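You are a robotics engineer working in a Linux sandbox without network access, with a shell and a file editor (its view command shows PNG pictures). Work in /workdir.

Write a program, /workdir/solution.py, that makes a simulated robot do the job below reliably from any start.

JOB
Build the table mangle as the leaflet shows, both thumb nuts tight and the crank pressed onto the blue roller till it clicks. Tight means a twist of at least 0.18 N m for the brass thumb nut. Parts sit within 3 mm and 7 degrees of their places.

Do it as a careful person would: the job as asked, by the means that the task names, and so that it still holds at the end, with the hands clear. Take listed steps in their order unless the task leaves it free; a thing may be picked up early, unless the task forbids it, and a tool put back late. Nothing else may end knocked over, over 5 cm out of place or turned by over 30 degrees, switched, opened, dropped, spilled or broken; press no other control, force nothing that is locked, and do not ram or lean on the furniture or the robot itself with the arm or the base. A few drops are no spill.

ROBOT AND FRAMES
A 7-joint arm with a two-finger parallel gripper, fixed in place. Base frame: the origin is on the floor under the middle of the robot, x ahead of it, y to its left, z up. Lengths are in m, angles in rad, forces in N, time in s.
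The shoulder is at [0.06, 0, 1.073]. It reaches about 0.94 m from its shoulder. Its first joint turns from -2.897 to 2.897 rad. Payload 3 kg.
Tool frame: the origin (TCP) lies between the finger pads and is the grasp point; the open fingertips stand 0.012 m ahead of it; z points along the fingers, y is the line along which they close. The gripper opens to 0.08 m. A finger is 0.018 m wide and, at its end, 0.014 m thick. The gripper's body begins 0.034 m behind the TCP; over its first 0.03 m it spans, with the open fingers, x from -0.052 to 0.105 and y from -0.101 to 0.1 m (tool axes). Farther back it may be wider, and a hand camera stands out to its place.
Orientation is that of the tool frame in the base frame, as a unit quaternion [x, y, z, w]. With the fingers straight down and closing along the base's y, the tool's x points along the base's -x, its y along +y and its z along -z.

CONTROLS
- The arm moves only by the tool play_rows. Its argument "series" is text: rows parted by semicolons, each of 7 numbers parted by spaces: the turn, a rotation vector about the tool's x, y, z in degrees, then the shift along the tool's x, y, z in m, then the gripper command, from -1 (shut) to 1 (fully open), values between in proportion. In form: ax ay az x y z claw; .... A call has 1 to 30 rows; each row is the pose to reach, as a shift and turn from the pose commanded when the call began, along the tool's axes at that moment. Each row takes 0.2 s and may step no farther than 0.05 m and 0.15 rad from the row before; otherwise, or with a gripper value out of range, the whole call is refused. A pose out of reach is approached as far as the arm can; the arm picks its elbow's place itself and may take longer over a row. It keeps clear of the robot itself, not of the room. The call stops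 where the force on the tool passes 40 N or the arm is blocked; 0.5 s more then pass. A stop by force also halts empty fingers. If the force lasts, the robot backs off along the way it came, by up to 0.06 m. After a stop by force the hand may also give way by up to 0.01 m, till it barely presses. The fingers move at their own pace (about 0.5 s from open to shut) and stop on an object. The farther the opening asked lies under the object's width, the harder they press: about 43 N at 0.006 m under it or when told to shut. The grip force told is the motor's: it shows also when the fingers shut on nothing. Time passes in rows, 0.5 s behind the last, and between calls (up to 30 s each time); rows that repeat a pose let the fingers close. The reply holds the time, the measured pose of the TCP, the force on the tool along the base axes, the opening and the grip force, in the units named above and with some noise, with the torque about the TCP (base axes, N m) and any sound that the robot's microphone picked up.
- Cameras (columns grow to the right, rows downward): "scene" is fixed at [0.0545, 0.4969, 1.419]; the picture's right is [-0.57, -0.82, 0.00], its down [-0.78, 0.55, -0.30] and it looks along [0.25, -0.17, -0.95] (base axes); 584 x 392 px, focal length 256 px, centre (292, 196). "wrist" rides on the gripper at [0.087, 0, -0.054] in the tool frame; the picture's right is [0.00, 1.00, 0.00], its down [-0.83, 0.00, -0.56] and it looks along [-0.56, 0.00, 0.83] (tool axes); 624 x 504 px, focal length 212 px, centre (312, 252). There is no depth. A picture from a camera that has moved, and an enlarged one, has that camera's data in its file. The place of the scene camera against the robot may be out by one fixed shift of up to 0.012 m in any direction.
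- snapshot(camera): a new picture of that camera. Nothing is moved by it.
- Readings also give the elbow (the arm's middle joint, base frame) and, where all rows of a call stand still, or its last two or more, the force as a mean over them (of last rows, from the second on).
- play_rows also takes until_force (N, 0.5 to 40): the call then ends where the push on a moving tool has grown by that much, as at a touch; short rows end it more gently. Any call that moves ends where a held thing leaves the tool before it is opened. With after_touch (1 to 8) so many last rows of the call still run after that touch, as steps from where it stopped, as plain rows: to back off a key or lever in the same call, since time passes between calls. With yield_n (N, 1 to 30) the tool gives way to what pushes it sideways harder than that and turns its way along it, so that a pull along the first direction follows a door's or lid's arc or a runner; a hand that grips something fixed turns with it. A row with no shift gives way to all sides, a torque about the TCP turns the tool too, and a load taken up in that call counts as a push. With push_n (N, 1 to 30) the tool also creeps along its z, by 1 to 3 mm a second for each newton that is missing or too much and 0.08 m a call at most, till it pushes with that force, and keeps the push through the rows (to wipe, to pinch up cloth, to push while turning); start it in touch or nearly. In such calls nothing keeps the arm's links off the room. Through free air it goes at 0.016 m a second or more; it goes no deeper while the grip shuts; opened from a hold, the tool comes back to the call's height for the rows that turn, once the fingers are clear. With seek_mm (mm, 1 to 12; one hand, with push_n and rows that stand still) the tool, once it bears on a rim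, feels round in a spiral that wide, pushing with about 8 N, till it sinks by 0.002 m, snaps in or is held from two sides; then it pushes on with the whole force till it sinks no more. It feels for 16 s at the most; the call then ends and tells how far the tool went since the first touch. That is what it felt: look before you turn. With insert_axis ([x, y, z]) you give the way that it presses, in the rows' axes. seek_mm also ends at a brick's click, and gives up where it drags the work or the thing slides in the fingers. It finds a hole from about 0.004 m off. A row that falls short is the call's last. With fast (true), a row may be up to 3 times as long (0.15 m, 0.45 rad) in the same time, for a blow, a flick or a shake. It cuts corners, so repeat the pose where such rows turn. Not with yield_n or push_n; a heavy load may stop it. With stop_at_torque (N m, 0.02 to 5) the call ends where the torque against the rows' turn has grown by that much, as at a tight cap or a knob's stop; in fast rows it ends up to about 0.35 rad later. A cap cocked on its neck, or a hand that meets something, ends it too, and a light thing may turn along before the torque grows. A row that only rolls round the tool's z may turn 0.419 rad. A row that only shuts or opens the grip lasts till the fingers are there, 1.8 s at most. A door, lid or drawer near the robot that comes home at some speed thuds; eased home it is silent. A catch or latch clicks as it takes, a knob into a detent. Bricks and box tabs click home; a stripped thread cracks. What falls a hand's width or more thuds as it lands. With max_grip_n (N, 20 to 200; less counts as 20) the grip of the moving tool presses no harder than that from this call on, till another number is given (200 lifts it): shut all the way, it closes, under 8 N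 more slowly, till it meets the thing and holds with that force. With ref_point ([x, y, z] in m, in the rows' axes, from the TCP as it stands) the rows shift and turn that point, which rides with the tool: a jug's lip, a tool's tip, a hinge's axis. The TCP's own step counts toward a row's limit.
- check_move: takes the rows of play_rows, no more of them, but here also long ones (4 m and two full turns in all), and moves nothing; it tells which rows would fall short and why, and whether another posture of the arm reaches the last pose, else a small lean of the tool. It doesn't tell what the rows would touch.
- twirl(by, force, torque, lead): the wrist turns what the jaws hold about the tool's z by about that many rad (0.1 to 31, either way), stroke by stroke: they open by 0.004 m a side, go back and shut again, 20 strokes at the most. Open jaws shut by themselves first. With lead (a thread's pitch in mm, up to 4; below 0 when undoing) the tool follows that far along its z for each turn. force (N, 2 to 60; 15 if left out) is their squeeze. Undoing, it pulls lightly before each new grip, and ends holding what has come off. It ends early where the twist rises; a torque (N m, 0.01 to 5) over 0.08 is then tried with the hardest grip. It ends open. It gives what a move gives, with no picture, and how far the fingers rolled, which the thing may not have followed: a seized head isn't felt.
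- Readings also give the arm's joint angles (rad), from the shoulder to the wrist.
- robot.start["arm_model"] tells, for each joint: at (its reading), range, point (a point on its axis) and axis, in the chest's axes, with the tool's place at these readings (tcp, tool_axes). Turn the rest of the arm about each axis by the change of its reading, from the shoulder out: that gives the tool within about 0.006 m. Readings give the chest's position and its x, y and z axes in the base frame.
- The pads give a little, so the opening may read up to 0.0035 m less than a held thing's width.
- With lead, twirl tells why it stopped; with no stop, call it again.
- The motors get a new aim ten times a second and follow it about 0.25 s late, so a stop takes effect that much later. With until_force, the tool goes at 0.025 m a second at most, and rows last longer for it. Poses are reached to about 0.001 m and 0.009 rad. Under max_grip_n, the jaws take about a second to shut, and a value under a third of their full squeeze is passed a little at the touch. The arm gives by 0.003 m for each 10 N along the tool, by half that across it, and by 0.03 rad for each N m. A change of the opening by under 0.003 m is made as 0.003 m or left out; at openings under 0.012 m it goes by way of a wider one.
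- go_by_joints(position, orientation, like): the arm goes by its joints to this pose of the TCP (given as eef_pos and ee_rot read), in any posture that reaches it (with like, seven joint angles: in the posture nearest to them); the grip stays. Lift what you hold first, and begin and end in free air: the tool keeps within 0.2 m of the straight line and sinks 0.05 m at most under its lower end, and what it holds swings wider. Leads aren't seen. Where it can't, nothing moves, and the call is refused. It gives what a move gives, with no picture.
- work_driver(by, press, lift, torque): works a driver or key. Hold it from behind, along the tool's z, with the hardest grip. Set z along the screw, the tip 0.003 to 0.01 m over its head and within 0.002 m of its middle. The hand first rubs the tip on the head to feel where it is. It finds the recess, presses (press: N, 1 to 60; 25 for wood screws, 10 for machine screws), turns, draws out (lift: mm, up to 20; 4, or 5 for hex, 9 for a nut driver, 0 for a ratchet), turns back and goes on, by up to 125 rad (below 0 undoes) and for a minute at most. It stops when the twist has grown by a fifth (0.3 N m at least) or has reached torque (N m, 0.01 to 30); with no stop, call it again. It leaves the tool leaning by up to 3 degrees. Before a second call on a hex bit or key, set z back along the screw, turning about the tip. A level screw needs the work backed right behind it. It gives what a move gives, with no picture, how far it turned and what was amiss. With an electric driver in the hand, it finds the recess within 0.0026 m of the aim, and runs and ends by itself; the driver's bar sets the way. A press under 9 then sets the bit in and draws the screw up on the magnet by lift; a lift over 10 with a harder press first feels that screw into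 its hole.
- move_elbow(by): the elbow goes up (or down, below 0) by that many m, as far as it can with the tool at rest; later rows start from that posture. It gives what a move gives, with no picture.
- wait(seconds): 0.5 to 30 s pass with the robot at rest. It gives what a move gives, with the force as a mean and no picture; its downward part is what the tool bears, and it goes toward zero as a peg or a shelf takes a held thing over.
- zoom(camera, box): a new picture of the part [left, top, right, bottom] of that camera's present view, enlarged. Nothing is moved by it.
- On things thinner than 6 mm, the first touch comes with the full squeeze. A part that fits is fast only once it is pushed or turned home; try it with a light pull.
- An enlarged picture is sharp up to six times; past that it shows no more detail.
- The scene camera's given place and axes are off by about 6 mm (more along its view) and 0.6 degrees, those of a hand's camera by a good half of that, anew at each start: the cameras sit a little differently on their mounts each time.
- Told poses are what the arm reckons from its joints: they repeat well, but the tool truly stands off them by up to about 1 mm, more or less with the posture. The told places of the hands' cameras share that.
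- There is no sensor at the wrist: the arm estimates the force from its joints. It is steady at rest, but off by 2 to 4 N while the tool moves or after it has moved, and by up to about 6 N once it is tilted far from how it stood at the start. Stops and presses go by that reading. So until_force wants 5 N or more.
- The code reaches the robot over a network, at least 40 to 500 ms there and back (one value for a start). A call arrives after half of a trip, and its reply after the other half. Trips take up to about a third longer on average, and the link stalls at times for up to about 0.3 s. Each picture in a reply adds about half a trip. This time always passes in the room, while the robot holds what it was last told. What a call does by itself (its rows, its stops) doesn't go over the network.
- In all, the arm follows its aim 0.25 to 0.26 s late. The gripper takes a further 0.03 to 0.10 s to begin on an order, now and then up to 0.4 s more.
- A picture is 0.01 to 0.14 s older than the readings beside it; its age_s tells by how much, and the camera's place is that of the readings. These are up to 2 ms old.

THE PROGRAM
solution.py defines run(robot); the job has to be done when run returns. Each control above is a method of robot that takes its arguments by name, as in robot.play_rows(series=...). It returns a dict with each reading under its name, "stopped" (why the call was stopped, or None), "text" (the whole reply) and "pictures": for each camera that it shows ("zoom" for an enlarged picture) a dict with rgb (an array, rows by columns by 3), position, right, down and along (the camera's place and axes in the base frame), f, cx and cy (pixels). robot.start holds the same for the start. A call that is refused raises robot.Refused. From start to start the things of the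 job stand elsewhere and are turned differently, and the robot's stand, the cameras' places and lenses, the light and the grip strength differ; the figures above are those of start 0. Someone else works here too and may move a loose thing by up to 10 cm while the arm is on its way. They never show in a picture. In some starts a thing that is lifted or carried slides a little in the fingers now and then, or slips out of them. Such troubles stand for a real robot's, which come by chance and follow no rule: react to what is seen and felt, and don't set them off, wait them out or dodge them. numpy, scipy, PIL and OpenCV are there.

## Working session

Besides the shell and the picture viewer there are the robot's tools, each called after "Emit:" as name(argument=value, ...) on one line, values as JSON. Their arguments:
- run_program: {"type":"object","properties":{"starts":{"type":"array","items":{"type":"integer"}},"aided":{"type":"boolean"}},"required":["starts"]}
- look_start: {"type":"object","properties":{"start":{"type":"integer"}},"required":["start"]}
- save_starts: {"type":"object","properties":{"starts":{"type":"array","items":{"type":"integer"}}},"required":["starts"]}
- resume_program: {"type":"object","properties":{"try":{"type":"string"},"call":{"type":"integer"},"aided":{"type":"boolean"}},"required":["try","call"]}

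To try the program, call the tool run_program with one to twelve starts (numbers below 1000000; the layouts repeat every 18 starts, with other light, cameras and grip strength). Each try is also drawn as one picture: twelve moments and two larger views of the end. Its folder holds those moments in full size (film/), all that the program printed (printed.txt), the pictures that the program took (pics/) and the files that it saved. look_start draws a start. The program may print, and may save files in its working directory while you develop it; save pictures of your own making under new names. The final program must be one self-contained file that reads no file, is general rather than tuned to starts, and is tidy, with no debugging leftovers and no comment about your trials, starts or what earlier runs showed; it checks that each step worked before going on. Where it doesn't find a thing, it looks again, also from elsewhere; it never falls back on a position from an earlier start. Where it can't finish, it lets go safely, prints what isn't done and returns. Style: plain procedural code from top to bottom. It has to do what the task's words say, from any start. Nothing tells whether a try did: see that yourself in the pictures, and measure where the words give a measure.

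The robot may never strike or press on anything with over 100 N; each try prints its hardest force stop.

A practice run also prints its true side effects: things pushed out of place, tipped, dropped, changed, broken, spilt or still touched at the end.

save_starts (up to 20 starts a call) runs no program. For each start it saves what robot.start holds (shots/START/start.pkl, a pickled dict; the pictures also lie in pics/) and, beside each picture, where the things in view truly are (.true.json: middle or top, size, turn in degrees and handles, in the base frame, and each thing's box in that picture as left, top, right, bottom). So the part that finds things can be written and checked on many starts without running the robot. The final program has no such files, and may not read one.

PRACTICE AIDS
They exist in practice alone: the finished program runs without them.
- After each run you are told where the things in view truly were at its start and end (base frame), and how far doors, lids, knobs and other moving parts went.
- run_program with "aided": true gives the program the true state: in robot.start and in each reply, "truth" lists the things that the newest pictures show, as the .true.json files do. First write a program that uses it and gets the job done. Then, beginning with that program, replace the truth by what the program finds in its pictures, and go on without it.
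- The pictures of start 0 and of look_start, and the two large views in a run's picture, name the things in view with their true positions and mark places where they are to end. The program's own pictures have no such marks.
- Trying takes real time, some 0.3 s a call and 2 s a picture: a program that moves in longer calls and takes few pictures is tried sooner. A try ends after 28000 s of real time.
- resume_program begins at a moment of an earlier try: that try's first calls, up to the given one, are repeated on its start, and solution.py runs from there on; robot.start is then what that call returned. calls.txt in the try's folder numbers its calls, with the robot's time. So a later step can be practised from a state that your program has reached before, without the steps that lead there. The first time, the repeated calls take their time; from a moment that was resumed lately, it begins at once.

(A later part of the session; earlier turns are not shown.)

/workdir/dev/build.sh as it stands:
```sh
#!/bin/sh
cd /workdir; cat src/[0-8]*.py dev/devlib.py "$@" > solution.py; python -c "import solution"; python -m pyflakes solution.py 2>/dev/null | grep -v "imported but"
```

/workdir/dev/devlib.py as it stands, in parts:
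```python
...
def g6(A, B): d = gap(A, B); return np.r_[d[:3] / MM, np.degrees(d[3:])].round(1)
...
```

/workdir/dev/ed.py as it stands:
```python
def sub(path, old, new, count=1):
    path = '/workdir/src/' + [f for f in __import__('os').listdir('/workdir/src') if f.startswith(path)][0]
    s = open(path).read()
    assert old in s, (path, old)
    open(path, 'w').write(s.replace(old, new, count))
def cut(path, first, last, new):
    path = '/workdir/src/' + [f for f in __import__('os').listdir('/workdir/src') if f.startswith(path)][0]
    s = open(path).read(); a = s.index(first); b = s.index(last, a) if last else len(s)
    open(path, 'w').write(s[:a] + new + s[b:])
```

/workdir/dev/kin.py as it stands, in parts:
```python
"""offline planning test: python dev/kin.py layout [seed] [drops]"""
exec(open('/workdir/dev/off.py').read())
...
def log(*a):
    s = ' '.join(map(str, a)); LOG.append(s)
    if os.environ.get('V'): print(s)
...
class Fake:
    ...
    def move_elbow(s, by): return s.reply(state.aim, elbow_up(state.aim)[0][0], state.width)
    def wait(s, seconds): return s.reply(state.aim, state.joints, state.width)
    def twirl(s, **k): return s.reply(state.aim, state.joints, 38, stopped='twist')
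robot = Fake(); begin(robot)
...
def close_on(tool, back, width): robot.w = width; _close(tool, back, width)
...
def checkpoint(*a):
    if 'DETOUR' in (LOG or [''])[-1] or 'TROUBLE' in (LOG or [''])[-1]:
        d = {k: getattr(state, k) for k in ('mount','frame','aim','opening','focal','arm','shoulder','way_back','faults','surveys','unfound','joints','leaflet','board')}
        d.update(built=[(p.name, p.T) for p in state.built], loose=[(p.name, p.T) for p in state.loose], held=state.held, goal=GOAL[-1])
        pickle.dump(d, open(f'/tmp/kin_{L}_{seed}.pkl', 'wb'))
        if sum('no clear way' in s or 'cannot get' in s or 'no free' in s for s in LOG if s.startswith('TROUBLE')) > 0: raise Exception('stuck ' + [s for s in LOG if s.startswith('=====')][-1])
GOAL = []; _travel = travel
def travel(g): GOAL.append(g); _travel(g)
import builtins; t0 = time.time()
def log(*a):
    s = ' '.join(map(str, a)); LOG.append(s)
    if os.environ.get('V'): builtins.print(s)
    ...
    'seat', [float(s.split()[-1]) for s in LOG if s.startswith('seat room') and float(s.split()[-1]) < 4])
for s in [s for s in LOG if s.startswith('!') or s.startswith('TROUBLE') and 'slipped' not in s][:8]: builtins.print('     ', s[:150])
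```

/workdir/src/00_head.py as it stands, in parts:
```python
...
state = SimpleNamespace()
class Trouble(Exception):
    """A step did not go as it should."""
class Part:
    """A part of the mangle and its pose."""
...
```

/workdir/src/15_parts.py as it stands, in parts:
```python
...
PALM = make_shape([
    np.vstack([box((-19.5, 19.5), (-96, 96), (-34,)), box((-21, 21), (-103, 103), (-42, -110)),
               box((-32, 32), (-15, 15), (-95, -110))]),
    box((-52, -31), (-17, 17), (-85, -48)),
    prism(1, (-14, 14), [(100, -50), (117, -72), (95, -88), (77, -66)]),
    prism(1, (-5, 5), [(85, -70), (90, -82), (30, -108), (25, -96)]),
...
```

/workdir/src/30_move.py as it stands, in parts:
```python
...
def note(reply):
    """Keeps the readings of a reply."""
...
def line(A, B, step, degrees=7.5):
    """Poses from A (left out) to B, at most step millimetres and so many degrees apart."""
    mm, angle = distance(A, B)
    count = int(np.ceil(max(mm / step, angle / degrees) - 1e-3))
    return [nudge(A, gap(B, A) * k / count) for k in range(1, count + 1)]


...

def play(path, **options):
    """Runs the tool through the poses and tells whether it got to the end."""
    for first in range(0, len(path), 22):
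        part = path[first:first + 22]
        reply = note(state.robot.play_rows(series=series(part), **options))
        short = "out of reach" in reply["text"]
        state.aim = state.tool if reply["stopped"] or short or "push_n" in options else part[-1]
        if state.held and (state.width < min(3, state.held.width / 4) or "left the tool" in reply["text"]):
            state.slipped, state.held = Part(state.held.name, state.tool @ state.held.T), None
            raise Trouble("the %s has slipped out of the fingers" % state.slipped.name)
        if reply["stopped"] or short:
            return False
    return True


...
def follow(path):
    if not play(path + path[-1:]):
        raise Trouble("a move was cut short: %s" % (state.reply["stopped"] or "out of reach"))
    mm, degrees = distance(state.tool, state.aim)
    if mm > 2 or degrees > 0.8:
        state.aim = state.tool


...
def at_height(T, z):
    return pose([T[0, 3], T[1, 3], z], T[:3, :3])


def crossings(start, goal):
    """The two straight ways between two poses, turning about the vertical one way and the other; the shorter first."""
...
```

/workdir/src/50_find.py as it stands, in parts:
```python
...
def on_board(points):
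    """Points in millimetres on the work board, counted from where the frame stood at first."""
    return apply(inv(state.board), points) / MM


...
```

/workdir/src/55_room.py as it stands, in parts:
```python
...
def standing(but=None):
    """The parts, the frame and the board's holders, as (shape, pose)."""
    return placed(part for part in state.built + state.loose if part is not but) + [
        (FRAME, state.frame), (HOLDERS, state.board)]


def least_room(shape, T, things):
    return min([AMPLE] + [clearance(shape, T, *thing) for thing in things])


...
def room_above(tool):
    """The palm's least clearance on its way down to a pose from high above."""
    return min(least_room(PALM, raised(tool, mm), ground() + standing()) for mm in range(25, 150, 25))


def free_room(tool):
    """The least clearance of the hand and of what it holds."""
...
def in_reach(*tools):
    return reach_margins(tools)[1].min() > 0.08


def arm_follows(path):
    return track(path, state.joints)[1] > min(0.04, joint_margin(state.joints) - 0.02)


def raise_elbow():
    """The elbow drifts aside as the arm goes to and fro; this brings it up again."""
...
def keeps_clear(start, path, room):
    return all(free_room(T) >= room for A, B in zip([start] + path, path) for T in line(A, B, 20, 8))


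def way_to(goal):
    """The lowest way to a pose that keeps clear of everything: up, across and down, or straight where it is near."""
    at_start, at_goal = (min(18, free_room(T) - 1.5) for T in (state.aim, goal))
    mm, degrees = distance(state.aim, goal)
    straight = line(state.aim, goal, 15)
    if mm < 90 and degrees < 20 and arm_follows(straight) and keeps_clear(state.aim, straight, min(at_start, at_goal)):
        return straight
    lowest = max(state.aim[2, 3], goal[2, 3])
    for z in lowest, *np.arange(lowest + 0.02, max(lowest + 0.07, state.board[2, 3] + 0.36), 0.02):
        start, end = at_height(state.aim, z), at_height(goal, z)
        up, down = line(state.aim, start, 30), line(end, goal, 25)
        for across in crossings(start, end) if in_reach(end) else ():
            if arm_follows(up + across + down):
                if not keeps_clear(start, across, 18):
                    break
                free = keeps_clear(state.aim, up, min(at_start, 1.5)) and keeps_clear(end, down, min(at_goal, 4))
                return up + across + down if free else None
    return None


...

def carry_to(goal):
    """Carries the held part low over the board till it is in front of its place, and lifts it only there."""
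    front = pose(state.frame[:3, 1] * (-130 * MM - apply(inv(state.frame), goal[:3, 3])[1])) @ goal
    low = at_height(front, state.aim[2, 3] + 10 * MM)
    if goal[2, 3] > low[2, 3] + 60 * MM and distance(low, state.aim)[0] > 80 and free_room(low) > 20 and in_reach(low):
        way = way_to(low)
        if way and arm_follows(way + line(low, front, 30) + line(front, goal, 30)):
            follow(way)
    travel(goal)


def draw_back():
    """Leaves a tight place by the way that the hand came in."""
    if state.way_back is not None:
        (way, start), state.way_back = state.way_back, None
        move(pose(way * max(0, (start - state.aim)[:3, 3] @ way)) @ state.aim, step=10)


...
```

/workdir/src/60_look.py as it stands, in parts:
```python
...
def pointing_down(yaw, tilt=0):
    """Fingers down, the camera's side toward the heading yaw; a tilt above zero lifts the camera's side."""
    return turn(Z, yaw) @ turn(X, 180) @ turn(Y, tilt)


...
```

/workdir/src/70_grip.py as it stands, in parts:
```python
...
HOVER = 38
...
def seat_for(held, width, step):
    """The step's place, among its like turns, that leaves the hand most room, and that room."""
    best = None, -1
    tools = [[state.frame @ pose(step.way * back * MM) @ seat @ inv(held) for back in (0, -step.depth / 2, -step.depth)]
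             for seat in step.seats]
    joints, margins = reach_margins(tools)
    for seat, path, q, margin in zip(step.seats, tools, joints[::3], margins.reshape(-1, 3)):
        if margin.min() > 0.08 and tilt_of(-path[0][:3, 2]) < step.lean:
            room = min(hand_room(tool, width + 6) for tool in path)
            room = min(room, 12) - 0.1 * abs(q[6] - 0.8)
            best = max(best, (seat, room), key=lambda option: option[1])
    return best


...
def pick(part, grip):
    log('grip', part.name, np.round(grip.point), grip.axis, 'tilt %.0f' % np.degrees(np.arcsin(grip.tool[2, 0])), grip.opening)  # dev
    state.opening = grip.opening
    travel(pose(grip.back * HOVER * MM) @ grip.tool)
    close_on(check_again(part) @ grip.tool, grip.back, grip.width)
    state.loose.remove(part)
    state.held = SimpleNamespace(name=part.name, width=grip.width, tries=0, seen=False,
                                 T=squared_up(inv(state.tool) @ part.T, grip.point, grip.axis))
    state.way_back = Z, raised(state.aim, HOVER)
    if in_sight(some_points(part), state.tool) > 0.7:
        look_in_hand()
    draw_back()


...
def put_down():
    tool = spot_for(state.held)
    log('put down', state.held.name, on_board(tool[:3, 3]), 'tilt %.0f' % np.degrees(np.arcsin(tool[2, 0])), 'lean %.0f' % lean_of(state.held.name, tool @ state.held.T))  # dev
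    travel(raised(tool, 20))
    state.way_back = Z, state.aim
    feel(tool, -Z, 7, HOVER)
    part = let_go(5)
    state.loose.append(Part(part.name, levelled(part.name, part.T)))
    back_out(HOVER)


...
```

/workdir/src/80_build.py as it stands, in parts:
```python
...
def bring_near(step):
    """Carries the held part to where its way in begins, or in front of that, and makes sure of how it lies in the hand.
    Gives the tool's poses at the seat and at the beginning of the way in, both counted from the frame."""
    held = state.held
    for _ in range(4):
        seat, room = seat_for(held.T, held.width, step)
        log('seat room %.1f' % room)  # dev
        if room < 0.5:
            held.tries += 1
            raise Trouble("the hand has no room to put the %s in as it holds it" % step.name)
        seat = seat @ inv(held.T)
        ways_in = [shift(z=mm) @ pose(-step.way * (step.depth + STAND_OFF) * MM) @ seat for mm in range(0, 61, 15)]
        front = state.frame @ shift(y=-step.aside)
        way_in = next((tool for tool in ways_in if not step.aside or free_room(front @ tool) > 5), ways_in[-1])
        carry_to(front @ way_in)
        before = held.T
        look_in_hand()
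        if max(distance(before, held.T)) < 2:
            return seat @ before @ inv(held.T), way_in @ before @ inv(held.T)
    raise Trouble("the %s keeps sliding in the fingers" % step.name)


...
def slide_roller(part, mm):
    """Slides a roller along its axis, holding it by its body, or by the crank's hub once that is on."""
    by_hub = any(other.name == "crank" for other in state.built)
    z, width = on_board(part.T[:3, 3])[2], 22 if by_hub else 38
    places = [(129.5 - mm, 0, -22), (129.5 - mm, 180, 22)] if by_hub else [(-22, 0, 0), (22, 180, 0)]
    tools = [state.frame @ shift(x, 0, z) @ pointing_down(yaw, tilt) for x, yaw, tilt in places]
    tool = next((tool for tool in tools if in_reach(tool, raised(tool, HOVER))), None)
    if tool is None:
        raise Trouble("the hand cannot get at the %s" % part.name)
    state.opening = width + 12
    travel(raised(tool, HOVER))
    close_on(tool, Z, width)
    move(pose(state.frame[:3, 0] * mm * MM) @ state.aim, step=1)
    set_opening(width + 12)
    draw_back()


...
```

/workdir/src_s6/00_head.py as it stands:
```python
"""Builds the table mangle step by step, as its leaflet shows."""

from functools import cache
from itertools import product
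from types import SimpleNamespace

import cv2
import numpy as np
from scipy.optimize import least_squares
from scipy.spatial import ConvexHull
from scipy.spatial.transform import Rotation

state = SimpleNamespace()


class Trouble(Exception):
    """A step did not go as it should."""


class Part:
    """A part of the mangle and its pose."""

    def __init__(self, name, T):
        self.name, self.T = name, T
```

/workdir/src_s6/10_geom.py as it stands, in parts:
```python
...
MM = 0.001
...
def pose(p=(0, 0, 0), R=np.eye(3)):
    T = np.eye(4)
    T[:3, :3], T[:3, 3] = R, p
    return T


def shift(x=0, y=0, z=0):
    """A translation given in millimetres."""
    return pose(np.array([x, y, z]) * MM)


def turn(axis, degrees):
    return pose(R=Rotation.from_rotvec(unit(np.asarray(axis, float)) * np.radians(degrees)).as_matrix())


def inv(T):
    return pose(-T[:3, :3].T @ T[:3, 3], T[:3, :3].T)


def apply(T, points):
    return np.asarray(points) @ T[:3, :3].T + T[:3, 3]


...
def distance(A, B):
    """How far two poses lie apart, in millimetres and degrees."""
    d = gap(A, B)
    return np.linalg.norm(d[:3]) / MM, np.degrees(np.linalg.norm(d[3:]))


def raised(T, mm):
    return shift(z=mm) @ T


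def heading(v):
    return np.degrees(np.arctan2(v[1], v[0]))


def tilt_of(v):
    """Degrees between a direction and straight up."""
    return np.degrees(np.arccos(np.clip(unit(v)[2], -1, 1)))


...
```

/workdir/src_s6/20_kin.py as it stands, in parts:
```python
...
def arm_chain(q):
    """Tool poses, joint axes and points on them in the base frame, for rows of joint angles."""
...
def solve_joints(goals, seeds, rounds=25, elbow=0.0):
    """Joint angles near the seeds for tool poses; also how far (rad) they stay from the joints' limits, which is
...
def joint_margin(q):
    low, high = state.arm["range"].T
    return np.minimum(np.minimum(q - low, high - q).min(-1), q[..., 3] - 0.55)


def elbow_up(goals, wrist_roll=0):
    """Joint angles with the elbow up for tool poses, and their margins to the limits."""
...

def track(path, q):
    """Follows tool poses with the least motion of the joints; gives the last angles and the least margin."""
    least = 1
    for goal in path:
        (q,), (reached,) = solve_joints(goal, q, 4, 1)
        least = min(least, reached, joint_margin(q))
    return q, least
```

```bash
cd /workdir; python - <<'E'
exec(open('/workdir/dev/ed.py').read())
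cut('55', 'def way_to', 'def carry_to', '''def way_to(goal, then=()):
    """The lowest way to a pose that keeps clear of everything: up, across and down, or straight where it is near.
    It has to leave the arm in a posture in which it can then go on through some further poses."""
    onward = [T for A, B in zip([goal, *then], then) for T in line(A, B, 15)]
    at_start, at_goal, aloft = (min(18, min(map(free_room, poses)) - 1.5)
                                for poses in ([state.aim], [goal], [raised(state.aim, 300), raised(goal, 300)]))
    mm, degrees = distance(state.aim, goal)
    straight = line(state.aim, goal, 15)
    if mm < 90 and degrees < 20 and arm_follows(straight + onward):
        if keeps_clear(state.aim, straight, min(at_start, at_goal)):
            return straight
    lowest = max(state.aim[2, 3], goal[2, 3])
    for z in lowest, *np.arange(lowest + 0.02, max(lowest + 0.07, state.board[2, 3] + 0.36), 0.02):
        start, end = at_height(state.aim, z), at_height(goal, z)
        up, down = line(state.aim, start, 30), line(end, goal, 25)
        for across in crossings(start, end):
            if arm_follows(up + across + down + onward):
                if not keeps_clear(start, across, aloft):
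                    break
                free = keeps_clear(state.aim, up, min(at_start, 1.5)) and keeps_clear(end, down, min(at_goal, 4))
                return up + across + down if free else None
    return None


def easy_poses(near):
    """Upright poses of the tool, in the direction of a pose from the shoulder, at which the arm has much play."""
    out = pose(state.shoulder) @ turn(Z, heading(near[:3, 3] - state.shoulder))
    return [at_height(out @ shift(mm), state.board[2, 3] + height * MM) @ pointing_down(yaw)
            for height, mm in ((130, 450), (220, 500), (290, 440)) for yaw in (180, 90, -90)]


def stepping_stones(goal):
    """The easy poses from which the arm gets to a pose."""
    stones = easy_poses(goal)
    for easy, joints in zip(stones, elbow_up(stones)[0]):
        end = at_height(goal, max(easy[2, 3], goal[2, 3]))
        if any(follows(across + line(end, goal, 25), joints, 0.1) for across in crossings(easy, end)):
            yield easy


def approachable(tool):
    """Whether the hand can come down to a pose; where it leans far, the arm may have no way into that posture."""
    return room_above(tool) > 6 and (tilt_of(-tool[:3, 2]) < 20 or next(stepping_stones(tool), None) is not None)


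def swing_over(goal):
    """Goes by the joints to a pose over the goal, in the posture that suits it best; tells whether there was room."""
    least = min(25, free_room(state.aim) - 1.5)
    for height, roll in product((290, 230, 170, 110), (0, -2, 2)):
        over = at_height(goal, max(goal[2, 3], state.board[2, 3] + height * MM))
        (joints,), (margin,) = elbow_up(goal, roll)
        joints, on_the_way = track(line(goal, over, 25), joints)
        swing = arm_chain(np.linspace(state.joints, joints, 30))[0]
        if min(margin, on_the_way) > 0.06 and all(free_room(T) > least for T in swing[1:]):
            reply = note(state.robot.go_by_joints(position=over[:3, 3].tolist(), like=joints.tolist(),
                                                  orientation=Rotation.from_matrix(over[:3, :3]).as_quat().tolist()))
            log('SWING', joints, state.joints, g6(state.tool, over))  # dev
            state.aim = state.tool
            check_hold(reply)
            return True
    return False


def travel(goal, then=()):
    """Goes to a pose; where the arm cannot get there at once, by way of an easier one or by its joints."""
    for attempt in range(5):
        if free_room(state.aim) > 6:
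            raise_elbow()
        if (way := way_to(goal, then)) is not None:
            return follow(way)
        log('DETOUR', state.joints, on_board(state.aim[:3, 3]), on_board(goal[:3, 3]), free_room(goal)); checkpoint()  # dev
        if attempt not in (1, 3) or not swing_over(goal):
            stones = chain(stepping_stones(goal), easy_poses(state.aim))
            ways = (way_to(easy) for easy in stones if free_room(easy) > 18 and max(distance(easy, state.aim)) > 5)
            follow(next((way for way in ways if way), []))
    raise Trouble("no clear way was found")


''')
cut('55', 'def carry_to', 'def draw_back', '''def carry_to(goal, then):
    """Carries the held part low over the board till it is in front of its place, and lifts it only there."""
    front = pose(state.frame[:3, 1] * (-130 * MM - apply(inv(state.frame), goal[:3, 3])[1])) @ goal
    low = at_height(front, state.aim[2, 3] + 10 * MM)
    if goal[2, 3] > low[2, 3] + 60 * MM and distance(low, state.aim)[0] > 80 and free_room(low) > 20:
        follow(way_to(low, [front, goal, *then]) or [])
    travel(goal, then)


''')
sub('55', '''    return track(path, state.joints)[1] > min(0.04, joint_margin(state.joints) - 0.02)''', '''    return follows(path, state.joints, min(0.04, joint_margin(state.joints) - 0.02))''')
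cut('20', 'def track', None, '''def track(path, q, enough=-np.inf):
    """Follows tool poses with the least motion of the joints, while the margin is enough; gives the last angles
    and the least margin."""
    least = 1
    for goal in path:
        (q,), (reached,) = solve_joints(goal, q, 4, 1)
        least = min(least, reached, joint_margin(q))
        if least <= enough:
            break
    return q, least


def follows(path, q, margin):
    return track(path, q, margin)[1] > margin
''')
sub('30', '''        if state.held and (state.width < min(3, state.held.width / 4) or "left the tool" in reply["text"]):
            state.slipped, state.held = Part(state.held.name, state.tool @ state.held.T), None
            raise Trouble("the %s has slipped out of the fingers" % state.slipped.name)
''', '''        check_hold(reply)
''')
sub('30', '''def play(path''', '''def check_hold(reply):
    if state.held and (state.width < min(3, state.held.width / 4) or "left the tool" in reply["text"]):
        state.slipped, state.held = Part(state.held.name, state.tool @ state.held.T), None
        raise Trouble("the %s has slipped out of the fingers" % state.slipped.name)


def play(path''')
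sub('70', '''    travel(pose(grip.back * HOVER * MM) @ grip.tool)
''', '''    travel(pose(grip.back * HOVER * MM) @ grip.tool, [grip.tool, raised(grip.tool, 1.5 * HOVER)])
''')
sub('70', '''    travel(raised(tool, 20))
''', '''    travel(raised(tool, 20), [tool, tool @ shift(z=-HOVER)])
''')
sub('70', '''            room = min(room, 12) - 0.1 * abs(q[6] - 0.8)''', '''            room = min(room, 12) * min(1, 0.5 + 2 * margin.min()) - 0.1 * abs(q[6] - 0.8)''')
sub('80', '''        carry_to(front @ way_in)''', '''        carry_to(front @ way_in, [state.frame @ way_in, state.frame @ seat])''')
cut('80', '''    places = [(129.5''', '''    state.opening = width + 12''', '''    places = [(-31, 0, 0), (31, 180, 0), (-39, 0, -8), (39, 180, -8)]
    if by_hub:
        places = [(127.5 - mm, yaw, tilt) for yaw, tilt in ((180, 22), (180, 28), (0, -28), (0, -34))]
    tools = [state.frame @ shift(x, 0, z + 3 * by_hub) @ pointing_down(yaw, tilt) for x, yaw, tilt in places]
    tools = [tool for tool in tools if in_reach(tool, tool @ shift(z=-HOVER))]
    tool = max(tools, key=lambda tool: least_room(PALM, tool, standing()), default=None)
    if tool is None or least_room(PALM, tool, standing()) < 0:
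        raise Trouble("the hand cannot get at the %s" % part.name)
''')
sub('80', '''    travel(raised(tool, HOVER))
    close_on(tool, Z, width)''', '''    travel(tool @ shift(z=-1.5 * HOVER), [tool])
    close_on(tool, -tool[:3, 2], width)''')
s=open('dev/kin.py').read()
s=s.replace("    def wait(s,", "    def go_by_joints(s, position, orientation, like): log('!  SWING', np.round(like, 1), state.joints.round(1)); return s.reply(pose(position, Rotation.from_quat(orientation).as_matrix()), np.array(like), state.width)\n    def wait(s,")
s=s.replace("def travel(g): GOAL.append(g); _travel(g)","def travel(g, *a): GOAL.append(g); _travel(g, *a)")
s=s.replace("[:8]: builtins","[:5]: builtins")
open('dev/kin.py','w').write(s)
E
sh dev/build.sh; export OMP_NUM_THREADS=1 OPENBLAS_NUM_THREADS=1; (timeout 500 python -m cProfile -o /tmp/prof dev/kin.py 11 > /tmp/k11.txt &) ; for L in 4 10 12 14; do timeout 250 python dev/kin.py $L; done; cat /tmp/k11.txt;  python -c "
import pstats; pstats.Stats('/tmp/prof').sort_stats('cumtime').print_stats(16)" | cut -c1-130 | tail -19
```

```text
# 4 0 OK rows 2256 cpu 83 detours 0 putdowns ['brass bearing'] seat [3.9, 3.9]
      !! PALM -0.7 [ 47. -27.  58.]
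      !! PALM -4.6 [ 47. -23.  58.]
      !! PALM -4.6 [ 47. -19.  58.]
      !! PALM -3.5 [ 47. -16.  58.]
      !! PALM 0.4 [ 47. -12.  58.]
# 10 0 OK rows 2471 cpu 76 detours 0 putdowns ['black bearing', 'black bearing'] seat [3.9, 3.9]
# 12 0 OK rows 2332 cpu 87 detours 1 putdowns ['black bearing', 'thumb nut'] seat [3.9, 3.9]
# 14 0 OK rows 2369 cpu 77 detours 0 putdowns ['crank ['] seat [3.0, 3.9, 3.9]
   ncalls  tottime  percall  cumtime  percall filename:lineno(function)
    523/1    0.007    0.000  167.715  167.715 {built-in method builtins.exec}
        1    0.001    0.001  167.715  167.715 dev/kin.py:1(<module>)
       13    0.000    0.000  165.777   12.752 /workdir/src/80_build.py:272(carry_out)
      107    0.001    0.000  103.364    0.966 dev/kin.py:105(travel)
      107    0.002    0.000  103.364    0.966 /workdir/src/55_room.py:133(travel)
    24707    8.320    0.000  102.206    0.004 /workdir/src/20_kin.py:22(solve_joints)
       39    0.055    0.001   98.590    2.528 /workdir/src/60_look.py:28(look_at)
      214    0.032    0.000   94.495    0.442 /workdir/src/55_room.py:92(way_to)
       17    0.002    0.000   92.527    5.443 dev/kin.py:92(measure)
      205    0.001    0.000   92.239    0.450 {built-in method builtins.next}
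       13    0.000    0.000   92.067    7.082 /workdir/src/80_build.py:238(confirm)
        3    0.000    0.000   85.455   28.485 /workdir/src/55_room.py:143(<genexpr>)
      105    0.003    0.000   85.455    0.814 /workdir/src/55_room.py:142(<genexpr>)
   137826   18.468    0.000   70.715    0.001 /workdir/src/20_kin.py:4(arm_chain)
     2783    0.187    0.000   66.191    0.024 /workdir/src/20_kin.py:66(track)
       13    0.000    0.000   63.493    4.884 /workdir/src/70_grip.py:307(fetch)
```

```bash
cd /workdir; ls; wc -l src/*; ps aux | grep -c kin.py; cat /tmp/k11.txt | tail -20
```

```text
dev
pics
runs
shots
solution.py
src
src_s3
src_s4
src_s5
src_s6
start0
   24 src/00_head.py
  169 src/10_geom.py
  107 src/15_parts.py
   79 src/20_kin.py
  113 src/30_move.py
  169 src/40_see.py
   69 src/45_frame.py
  182 src/50_find.py
  189 src/55_room.py
  129 src/60_look.py
  147 src/65_survey.py
  325 src/70_grip.py
  349 src/80_build.py
 2051 total
3
```

```bash
cd /workdir; cat src/00_head.py src/10_geom.py src/15_parts.py src/20_kin.py
```

```text
"""Builds the table mangle step by step, as its leaflet shows."""

from functools import cache
from itertools import chain, product
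from types import SimpleNamespace

import cv2
import numpy as np
from scipy.optimize import least_squares
from scipy.spatial import ConvexHull
from scipy.spatial.transform import Rotation

state = SimpleNamespace()


class Trouble(Exception):
    """A step did not go as it should."""


class Part:
    """A part of the mangle and its pose."""

    def __init__(self, name, T):
        self.name, self.T = name, T

# ---------------------------------------------------------------- poses

X, Y, Z = np.eye(3)
MM = 0.001


def unit(v):
    return v / (np.linalg.norm(v, axis=-1, keepdims=True) + 1e-12)


def pose(p=(0, 0, 0), R=np.eye(3)):
    T = np.eye(4)
    T[:3, :3], T[:3, 3] = R, p
    return T


def shift(x=0, y=0, z=0):
    """A translation given in millimetres."""
    return pose(np.array([x, y, z]) * MM)


def turn(axis, degrees):
    return pose(R=Rotation.from_rotvec(unit(np.asarray(axis, float)) * np.radians(degrees)).as_matrix())


def inv(T):
    return pose(-T[:3, :3].T @ T[:3, 3], T[:3, :3].T)


def apply(T, points):
    return np.asarray(points) @ T[:3, :3].T + T[:3, 3]


def rotvec(R):
    return Rotation.from_matrix(R[:3, :3]).as_rotvec()


def nudge(T, d):
    """T shifted by d[:3] and turned about its own origin by d[3:], both along the base axes."""
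    return pose(T[:3, 3] + d[:3], Rotation.from_rotvec(d[3:]).as_matrix() @ T[:3, :3])


def gap(A, B):
    """The nudge that takes B to A."""
    return np.r_[A[:3, 3] - B[:3, 3], rotvec(A[:3, :3] @ B[:3, :3].T)]


def distance(A, B):
    """How far two poses lie apart, in millimetres and degrees."""
    d = gap(A, B)
    return np.linalg.norm(d[:3]) / MM, np.degrees(np.linalg.norm(d[3:]))


def raised(T, mm):
    return shift(z=mm) @ T


def heading(v):
    return np.degrees(np.arctan2(v[1], v[0]))


def tilt_of(v):
    """Degrees between a direction and straight up."""
    return np.degrees(np.arccos(np.clip(unit(v)[2], -1, 1)))


# ---------------------------------------------------------------- shapes: unions of convex solids, given in millimetres

def box(xs, ys, zs):
    return np.array([(x, y, z) for x in xs for y in ys for z in zs], float)


def prism(axis, span, outline):
    """An outline in the two other coordinates, drawn out along an axis."""
    return np.array([np.insert(np.array(p, float), axis, s) for s in span for p in outline])


def lathe(axis, centre, profile, sides=36, phase=0.0):
    """A profile of (place along the axis, radius) turned about an axis through centre."""
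    a = phase + np.arange(sides) * 2 * np.pi / sides
    ring = np.c_[np.cos(a), np.sin(a)]
    return np.vstack([np.insert(centre + r * ring, axis, s, axis=1) for s, r in profile])


def both(solid, mirror):
    return [solid, solid * mirror]


def hull_of(points):
    """The planes of a convex solid, and its edges with the normals on their two sides."""
    hull = ConvexHull(points)
    eq = hull.equations
    planes = eq[np.unique(np.round(eq / [1, 1, 1, MM], 3) + 0.0, axis=0, return_index=True)[1]]
    edges = []
    for i, corners in enumerate(hull.simplices):
        for k, j in enumerate(hull.neighbors[i]):
            if j > i and eq[i, :3] @ eq[j, :3] < 0.9999:
                edges.append((*points[np.delete(corners, k)], eq[i, :3], eq[j, :3]))
    return planes, edges


def depth_in(shape, points):
    """Per point, how deep it lies in the shape; below zero it lies outside."""
    planes = shape["planes"]
    return -np.maximum.reduceat(points @ planes[:, :3].T + planes[:, 3], shape["first"], axis=1).min(1)


def make_shape(solids, step, holes=()):
    """Solids and hole rims (centre, normal, radius) as planes, and as points sampled along the edges."""
    solids = [s * MM for s in solids]
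    hulls = [hull_of(s) for s in solids]
    shape = {"solids": solids, "corners": np.vstack(solids), "planes": np.vstack([h[0] for h in hulls]),
             "first": np.cumsum([0] + [len(h[0]) for h in hulls[:-1]])}
    rows, owed = [], 0.5
    for a, b, n1, n2 in [e for h in hulls for e in h[1]]:
        owed += np.linalg.norm(b - a) / (step * MM)
        count = int(owed)
        owed -= count
        rows += [np.r_[a + (b - a) * (k + 0.5) / count, unit(b - a), n1, n2] for k in range(count)]
    p, along, n1, n2 = np.array(rows).reshape(-1, 4, 3).transpose(1, 0, 2)
    cos = (n1 * n2).sum(1, keepdims=True)
    out1, out2 = unit(n1 - cos * n2), unit(n2 - cos * n1)
    beyond1, beyond2, outside = (depth_in(shape, p + 0.3 * MM * d) > 0
                                 for d in (out1 - 0.1 * n2, out2 - 0.1 * n1, unit(n1 + n2)))
    real = (~beyond1 & ~beyond2 & ~outside) | (outside & (beyond1 ^ beyond2))
    rows = np.array(rows)[real]
    sharp = (cos[:, 0] < 0.85)[real]
    for centre, normal, radius in holes:
        u = unit(np.cross(normal, [0.3, 0.5, 0.8]))
        a = np.linspace(0, 2 * np.pi, max(12, int(2 * np.pi * radius / step)), endpoint=False)[:, None]
        spoke = np.cos(a) * u + np.sin(a) * np.cross(normal, u)
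        face = np.tile(normal, (len(a), 2))
        rows = np.vstack([rows, np.hstack([(centre + radius * spoke) * MM, np.cross(normal, spoke), face])])
        sharp = np.r_[sharp, np.ones(len(a), bool)]
    span = np.array([shape["corners"].min(0), shape["corners"].max(0)])
    shape.update(p=rows[:, :3], along=rows[:, 3:6], n1=rows[:, 6:9], n2=rows[:, 9:], sharp=sharp, span=span,
                 box=box(*span.T), skin=np.vstack([rows[::max(1, int(3 / step)), :3], shape["corners"]]))
    return shape


def trimmed(shape, keep):
    """The shape with only those edge points for which keep(x, y, z, direction) holds."""
    kept = keep(*shape["p"].T / MM, np.abs(shape["along"]).argmax(1))
    return {**shape, **{key: shape[key][kept] for key in ("p", "along", "n1", "n2", "sharp")}}


def hidden_by(shape, points, eye, grow=-0.05 * MM):
    """Per point, whether the shape stands between it and the eye (all in the shape's frame)."""
    planes = shape["planes"]
    start = points @ planes[:, :3].T + (planes[:, 3] - grow)
    rate = (planes[:, :3] @ eye + planes[:, 3] - grow) - start
    t = -start / np.where(np.abs(rate) < 1e-12, 1e-12, rate)
    enter = np.maximum.reduceat(np.where(rate < 0, t, 0), shape["first"], axis=1)
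    leave = np.minimum.reduceat(np.where(rate >= 0, t, 1), shape["first"], axis=1)
    return (np.maximum(enter, 0) < np.minimum(leave, 1)).any(1)


def seen_edges(shape, T, eye, screens=()):
    """Which edge points show from the eye; screens are other (shape, pose) that may stand in the way."""
    local = apply(inv(T), eye)
    ray = local - shape["p"]
    front1, front2 = (ray * shape["n1"]).sum(1) > 0, (ray * shape["n2"]).sum(1) > 0
    index = np.flatnonzero(np.where(shape["sharp"], front1 | front2, front1 ^ front2))
    index = index[~hidden_by(shape, shape["p"][index], local)]
    for other, place in screens:
        back = inv(place)
        index = index[~hidden_by(other, apply(back @ T, shape["p"][index]), apply(back, eye), 0.3 * MM)]
    return index

# ---------------------------------------------------------------- the mangle's parts and the hand, in millimetres
# The frame's x runs along the rollers toward the crank, its y away from the feed shelf, its z up from the work board.

FLIP_X, FLIP_Y, HALF_TURN = np.array([-1, 1, 1]), np.array([1, -1, 1]), np.array([-1, -1, 1])
ENDS = -1, 1
UPRIGHT_X = 100
STUD_Y = 20
STUD_TOP = 158
POST_TOP = 134
BASE_SPAN = np.array([(-118, 118), (-68, 50)])
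BASE_HEIGHT = 12


def frame_solids():
    base = np.vstack([box(*BASE_SPAN, (0, 10.5)), box(*BASE_SPAN + [1.5, -1.5], (BASE_HEIGHT,))])
    post = prism(0, (94.1, 105.9), [(7.45, 30), (27.9, 30), (27.9, 110), (12.1, 110), (7.45, 104.5)])
    half = [box((94.1, 105.9), (-27.9, 27.9), (12, 30)), *both(post, FLIP_Y),
            *both(box((94.1, 105.9), (12.1, 27.9), (110, POST_TOP)), FLIP_Y),
            lathe(2, (UPRIGHT_X, -STUD_Y), [(POST_TOP, 2.95), (STUD_TOP - 1, 2.95), (STUD_TOP, 2)], 20),
            box((-60, 60), (29.3, 33), (12, 16.2))]
    pins = both(lathe(2, (65, -52), [(12, 3.95), (28.5, 3.95), (29.5, 3)], 20), FLIP_X)
    return [base] + half + [s * HALF_TURN for s in half] + pins


def holder_solids():
    """The pegs and chocks on the work board."""
    pegs = [lathe(2, at, [(0, r), (16, r)], 8, np.pi / 8) for *at, r in (
        (-230, -62.5, 4.8), (-170, -62.5, 4.8), (-325, -222.5, 4.3), (-195, -222.5, 4.3), (270, -182.5, 5.4))]
    chocks = [box((x - 2.6, x + 2.6), (-144.5, -120.5), (0, 4)) for x in (-361.3, -338.7, -301.3, -278.7)]
    cradles = [box((x - 5, x + 5), (y - 22, y + 22), (0, 8)) for x in (255, 375) for y in (-62, 13)]
    return pegs + chocks + cradles + [box((324, 334), (-195, -170), (0, 16))]


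def bearing_solids():
    flange = prism(1, (-13.9, 13.9), [(6.9, 14), (11.5, 14), (11.5, 0), (8.3, 0), (6.9, 1.5)])
    return both(flange, FLIP_X) + [box((-6.9, 6.9), (-6.95, 6.95), (0, 14))]


def roller_solids(right_end):
    return [lathe(0, (0, 0), [(-85.4, 17), (-83.4, 19), (83.4, 19), (85.4, 17)]),
            lathe(0, (0, 0), [(-116, 6.2), (-115.3, 6.9), (right_end - 0.7, 6.9), (right_end, 6.2)], 24)]


def gutter_shape():
    """The gutter's walls mirror the board, so only the edges of its floor and the outline of its rim count."""
    shape = make_shape([box((-92, 92), (-27.9, 27.9), (0, 3.5)), *both(box((-92, 92), (24.2, 27.9), (3.5, 14.5)), FLIP_Y),
                        *both(box((88.6, 92), (-24.2, 24.2), (3.5, 14.5)), FLIP_X)], 3)
    shape["sharp"] = shape["p"][:, 2] < 8 * MM
    return trimmed(shape, lambda x, y, z, axis: (z > 1) & (axis < 2))


def hand_solids(opening):
    y = opening / 2
    tip = [(s * (4.1 + 4.7 * np.cos(a)), 7.3 + 4.7 * np.sin(a)) for s in (1, -1) for a in np.radians(range(0, 91, 18))]
    outline = [(-8.8, -5.7), (8.8, -5.7)] + tip
    knee = prism(0, (-10.5, 10.5), [(y + 8, -5.7), (y + 15, -5.7), (y + 26, -22), (y + 26, -34), (y + 11, -34)])
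    pads = both(prism(1, (y, y + 9.4), outline), FLIP_Y)
    return pads, both(prism(1, (y, y + 14.3), outline), FLIP_Y) + both(knee, FLIP_Y)


FRAME = make_shape(frame_solids(), 3)
ROUGH_FRAME = make_shape(frame_solids(), 14)
HOLDERS = make_shape(holder_solids(), 3)
BOARD_SPAN = np.array([(-410, 470), (-282.5, 57.5)])
BOARD_HEIGHT = 9
BOARD = make_shape([box(*BOARD_SPAN, (-BOARD_HEIGHT, 0))], 8)
TABLE = make_shape([box((-900, 900), (-330, 600), (-60, -BOARD_HEIGHT))], 20)
WALLS = [make_shape([box(xs, (-1200, 600), (-60, 900))], 300) for xs in ((-660, -560), (580, 680))]
BASKETS = make_shape([box((350, 620), (125, 400), (-9, 90)), box((-580, -340), (165, 460), (-9, 50))], 20)
LEAFLET = make_shape([prism(0, (-210, 210), [(0, 0), (140, 265), (143, 263), (4, 0)])], 8)
LEAFLET_STAND = make_shape([prism(0, (-214, 214), [(-4, 0), (138, 269), (194, 269), (194, 0)])], 20)
PALM = make_shape([
    np.vstack([box((-19.5, 19.5), (-96, 96), (-34,)), box((-21, 21), (-103, 103), (-42, -110)),
               box((-32, 32), (-15, 15), (-95, -110))]),
    box((-52, -31), (-17, 17), (-85, -48)),
    prism(1, (-14, 14), [(100, -50), (117, -72), (95, -88), (77, -66)]),
    prism(1, (-5, 5), [(85, -70), (90, -82), (30, -108), (25, -96)]),
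    lathe(2, (0, 0), [(-108, 46), (-260, 46)], 10),
    box((-66, 0), (-95, 0), (-145, -110)), box((-10, 10), (40, 110), (-132, -90))], 5)
BODY = make_shape([PALM["solids"][0] / MM], 20)
CAMERA = pose([0.0864, 0, -0.0537], Rotation.from_matrix(
    [[0, -0.8268, -0.5624], [1, 0, 0], [0, -0.5624, 0.8268]]).as_matrix())

SHAPES = {
    "gutter": gutter_shape(),
    "brass bearing": make_shape(bearing_solids() + both(prism(0, (-6.7, 6.7), [(2, 14), (6.9, 14), (6.9, 15.8)]),
                                                        FLIP_Y), 1.2),
    "plain roller": make_shape(roller_solids(116), 2.5),
    "blue roller": make_shape(roller_solids(124.4) + [lathe(0, (0, 0), [(124.4, 5.4), (138.4, 5.4), (139.4, 4.4)], 24)],
                              2.5),
    "black bearing": trimmed(make_shape(bearing_solids() + [lathe(2, (0, 0), [(14, 4.5), (22.8, 4.5), (24, 3.3)], 24)],
                                        1.2), lambda x, y, z, axis: (z > 0.1) | (np.abs(x) > 6.9)),
    "spring": make_shape([lathe(2, (0, 0), [(0, 7.6), (1.2, 8.5), (22.8, 8.5), (24, 7.6)], 24)], 1.2,
                         [((0, 0, 24), Z, 6.2), ((0, 0, 0), -Z, 6.2)]),
    "top bar": make_shape([box((-112, 112), (-29, 29), (0, 7.8)),
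                           prism(1, (-6.7, 6.7), [(-56.8, 7.8), (56.8, 7.8), (40, 25.9), (-40, 25.9)])], 2.5,
                          [((s * UPRIGHT_X, -s * STUD_Y, z), n, 3.7) for s in (1, -1) for z, n in ((7.8, Z), (0, -Z))]),
    "thumb nut": make_shape([lathe(2, (0, 0), [(5, 13), (16, 13)], 12), lathe(2, (0, 0), [(0, 8), (5, 8)], 24)], 1.2,
                            [((0, 0, 16), Z, 3.25), ((0, 0, 0), -Z, 3.25)]),
    "feed shelf": make_shape([box((-84.9, 84.9), (-21.9, 21.9), (49.8, 55.9)),
                              *both(lathe(2, (65, 0), [(0, 8), (49.8, 8)], 24), FLIP_X)], 2.5),
    "crank": make_shape([lathe(0, (0, 0), [(0, 11), (16, 11)], 24),
                         prism(0, (16, 21.8), [(-10.5, -10.6), (-10.5, 10.6), (67, -7.9), (67, 7.9)]),
                         lathe(0, (58, 0), [(21.8, 6), (32, 9.1), (58, 9.5), (64, 6)], 24)], 1.5,
                        [((0, 0, 0), -X, 5.7)]),
}

# ---------------------------------------------------------------- the arm's kinematics

def arm_chain(q):
    """Tool poses, joint axes and points on them in the base frame, for rows of joint angles."""
    q = np.atleast_2d(q)
    arm = state.arm
    R, p = np.tile(np.eye(3), (len(q), 1, 1)), np.tile(arm["chest"], (len(q), 1))
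    axes, points = [], []
    for j in range(7):
        axes.append(R @ arm["axis"][j])
        points.append(R @ arm["point"][j] + p)
        K = np.cross(np.eye(3), unit(arm["axis"][j]))
        a = (q[:, j] - arm["at"][j])[:, None, None]
        R = R @ (np.eye(3) + np.sin(a) * K + (1 - np.cos(a)) * (K @ K))
        p = points[-1] - R @ arm["point"][j]
    T = np.tile(np.eye(4), (len(q), 1, 1))
    T[:, :3, :3], T[:, :3, 3] = R @ arm["tool_axes"].T, R @ arm["tcp"] + p
    return T, np.stack(axes, 1), np.stack(points, 1)


def solve_joints(goals, seeds, rounds=25, elbow=0.0):
    """Joint angles near the seeds for tool poses; also how far (rad) they stay from the joints' limits, which is
    below zero for a pose out of reach. The third joint moves as freely as elbow says."""
    goals = np.reshape(goals, (-1, 4, 4))
    q = np.array(np.broadcast_to(seeds, (len(goals), 7)), float)
    freedom = np.array([1, 1, elbow, 1, 1, 1, 1])[:, None]
    for _ in range(rounds):
        T, axes, points = arm_chain(q)
        spin = Rotation.from_matrix(goals[:, :3, :3] @ T[:, :3, :3].transpose(0, 2, 1)).as_rotvec()
        miss = np.c_[goals[:, :3, 3] - T[:, :3, 3], 0.3 * spin]
        J = np.concatenate([np.cross(axes, T[:, None, :3, 3] - points), 0.3 * axes], 2) * freedom
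        step = np.linalg.solve(J @ J.transpose(0, 2, 1) + 2e-4 * np.eye(7), J @ miss[..., None])[..., 0]
        q += step * np.minimum(1, 0.5 / (np.abs(step).max(1, keepdims=True) + 1e-9))
        q[:, 3] = np.maximum(q[:, 3], 0.5)
    return q, np.where(np.linalg.norm(miss, axis=1) < 2 * MM, 1, -1)


def joint_margin(q):
    low, high = state.arm["range"].T
    return np.minimum(np.minimum(q - low, high - q).min(-1), q[..., 3] - 0.55)


def elbow_up(goals, wrist_roll=0):
    """Joint angles with the elbow up for tool poses, and their margins to the limits."""
    goals = np.reshape(goals, (-1, 4, 4))
    wrist = goals[:, :3, 3] - 0.2 * goals[:, :3, 2] - state.shoulder
    seeds = np.tile([0, 0.4, 0, 2.0, wrist_roll, 0.75, 0], (len(goals), 1))
    seeds[:, 0] = np.arctan2(wrist[:, 1], wrist[:, 0])
    seeds[:, 6] = seeds[:, 0] - np.arctan2(-goals[:, 0, 1], goals[:, 1, 1]) - wrist_roll
    q, reached = solve_joints(goals, seeds)
    middle = state.arm["range"][6].mean()
    q[:, 6] = (q[:, 6] - middle + np.pi) % (2 * np.pi) + middle - np.pi
    return q, np.minimum(reached, joint_margin(q))


def reach_margins(goals):
    """The margins for tool poses; where the tool leans far, the wrist may be rolled over to either side."""
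    goals = np.reshape(goals, (-1, 4, 4))
    q, margins = elbow_up(goals)
    for roll in (-2, 2) if (goals[:, 2, 2] > -0.6).any() else ():
        margins = np.maximum(margins, elbow_up(goals, roll)[1])
    return q, margins


def track(path, q, enough=-np.inf):
    """Follows tool poses with the least motion of the joints, while the margin is enough; gives the last angles
    and the least margin."""
    least = 1
    for goal in path:
        (q,), (reached,) = solve_joints(goal, q, 4, 1)
        least = min(least, reached, joint_margin(q))
        if least <= enough:
            break
    return q, least


def follows(path, q, margin):
    return track(path, q, margin)[1] > margin
```

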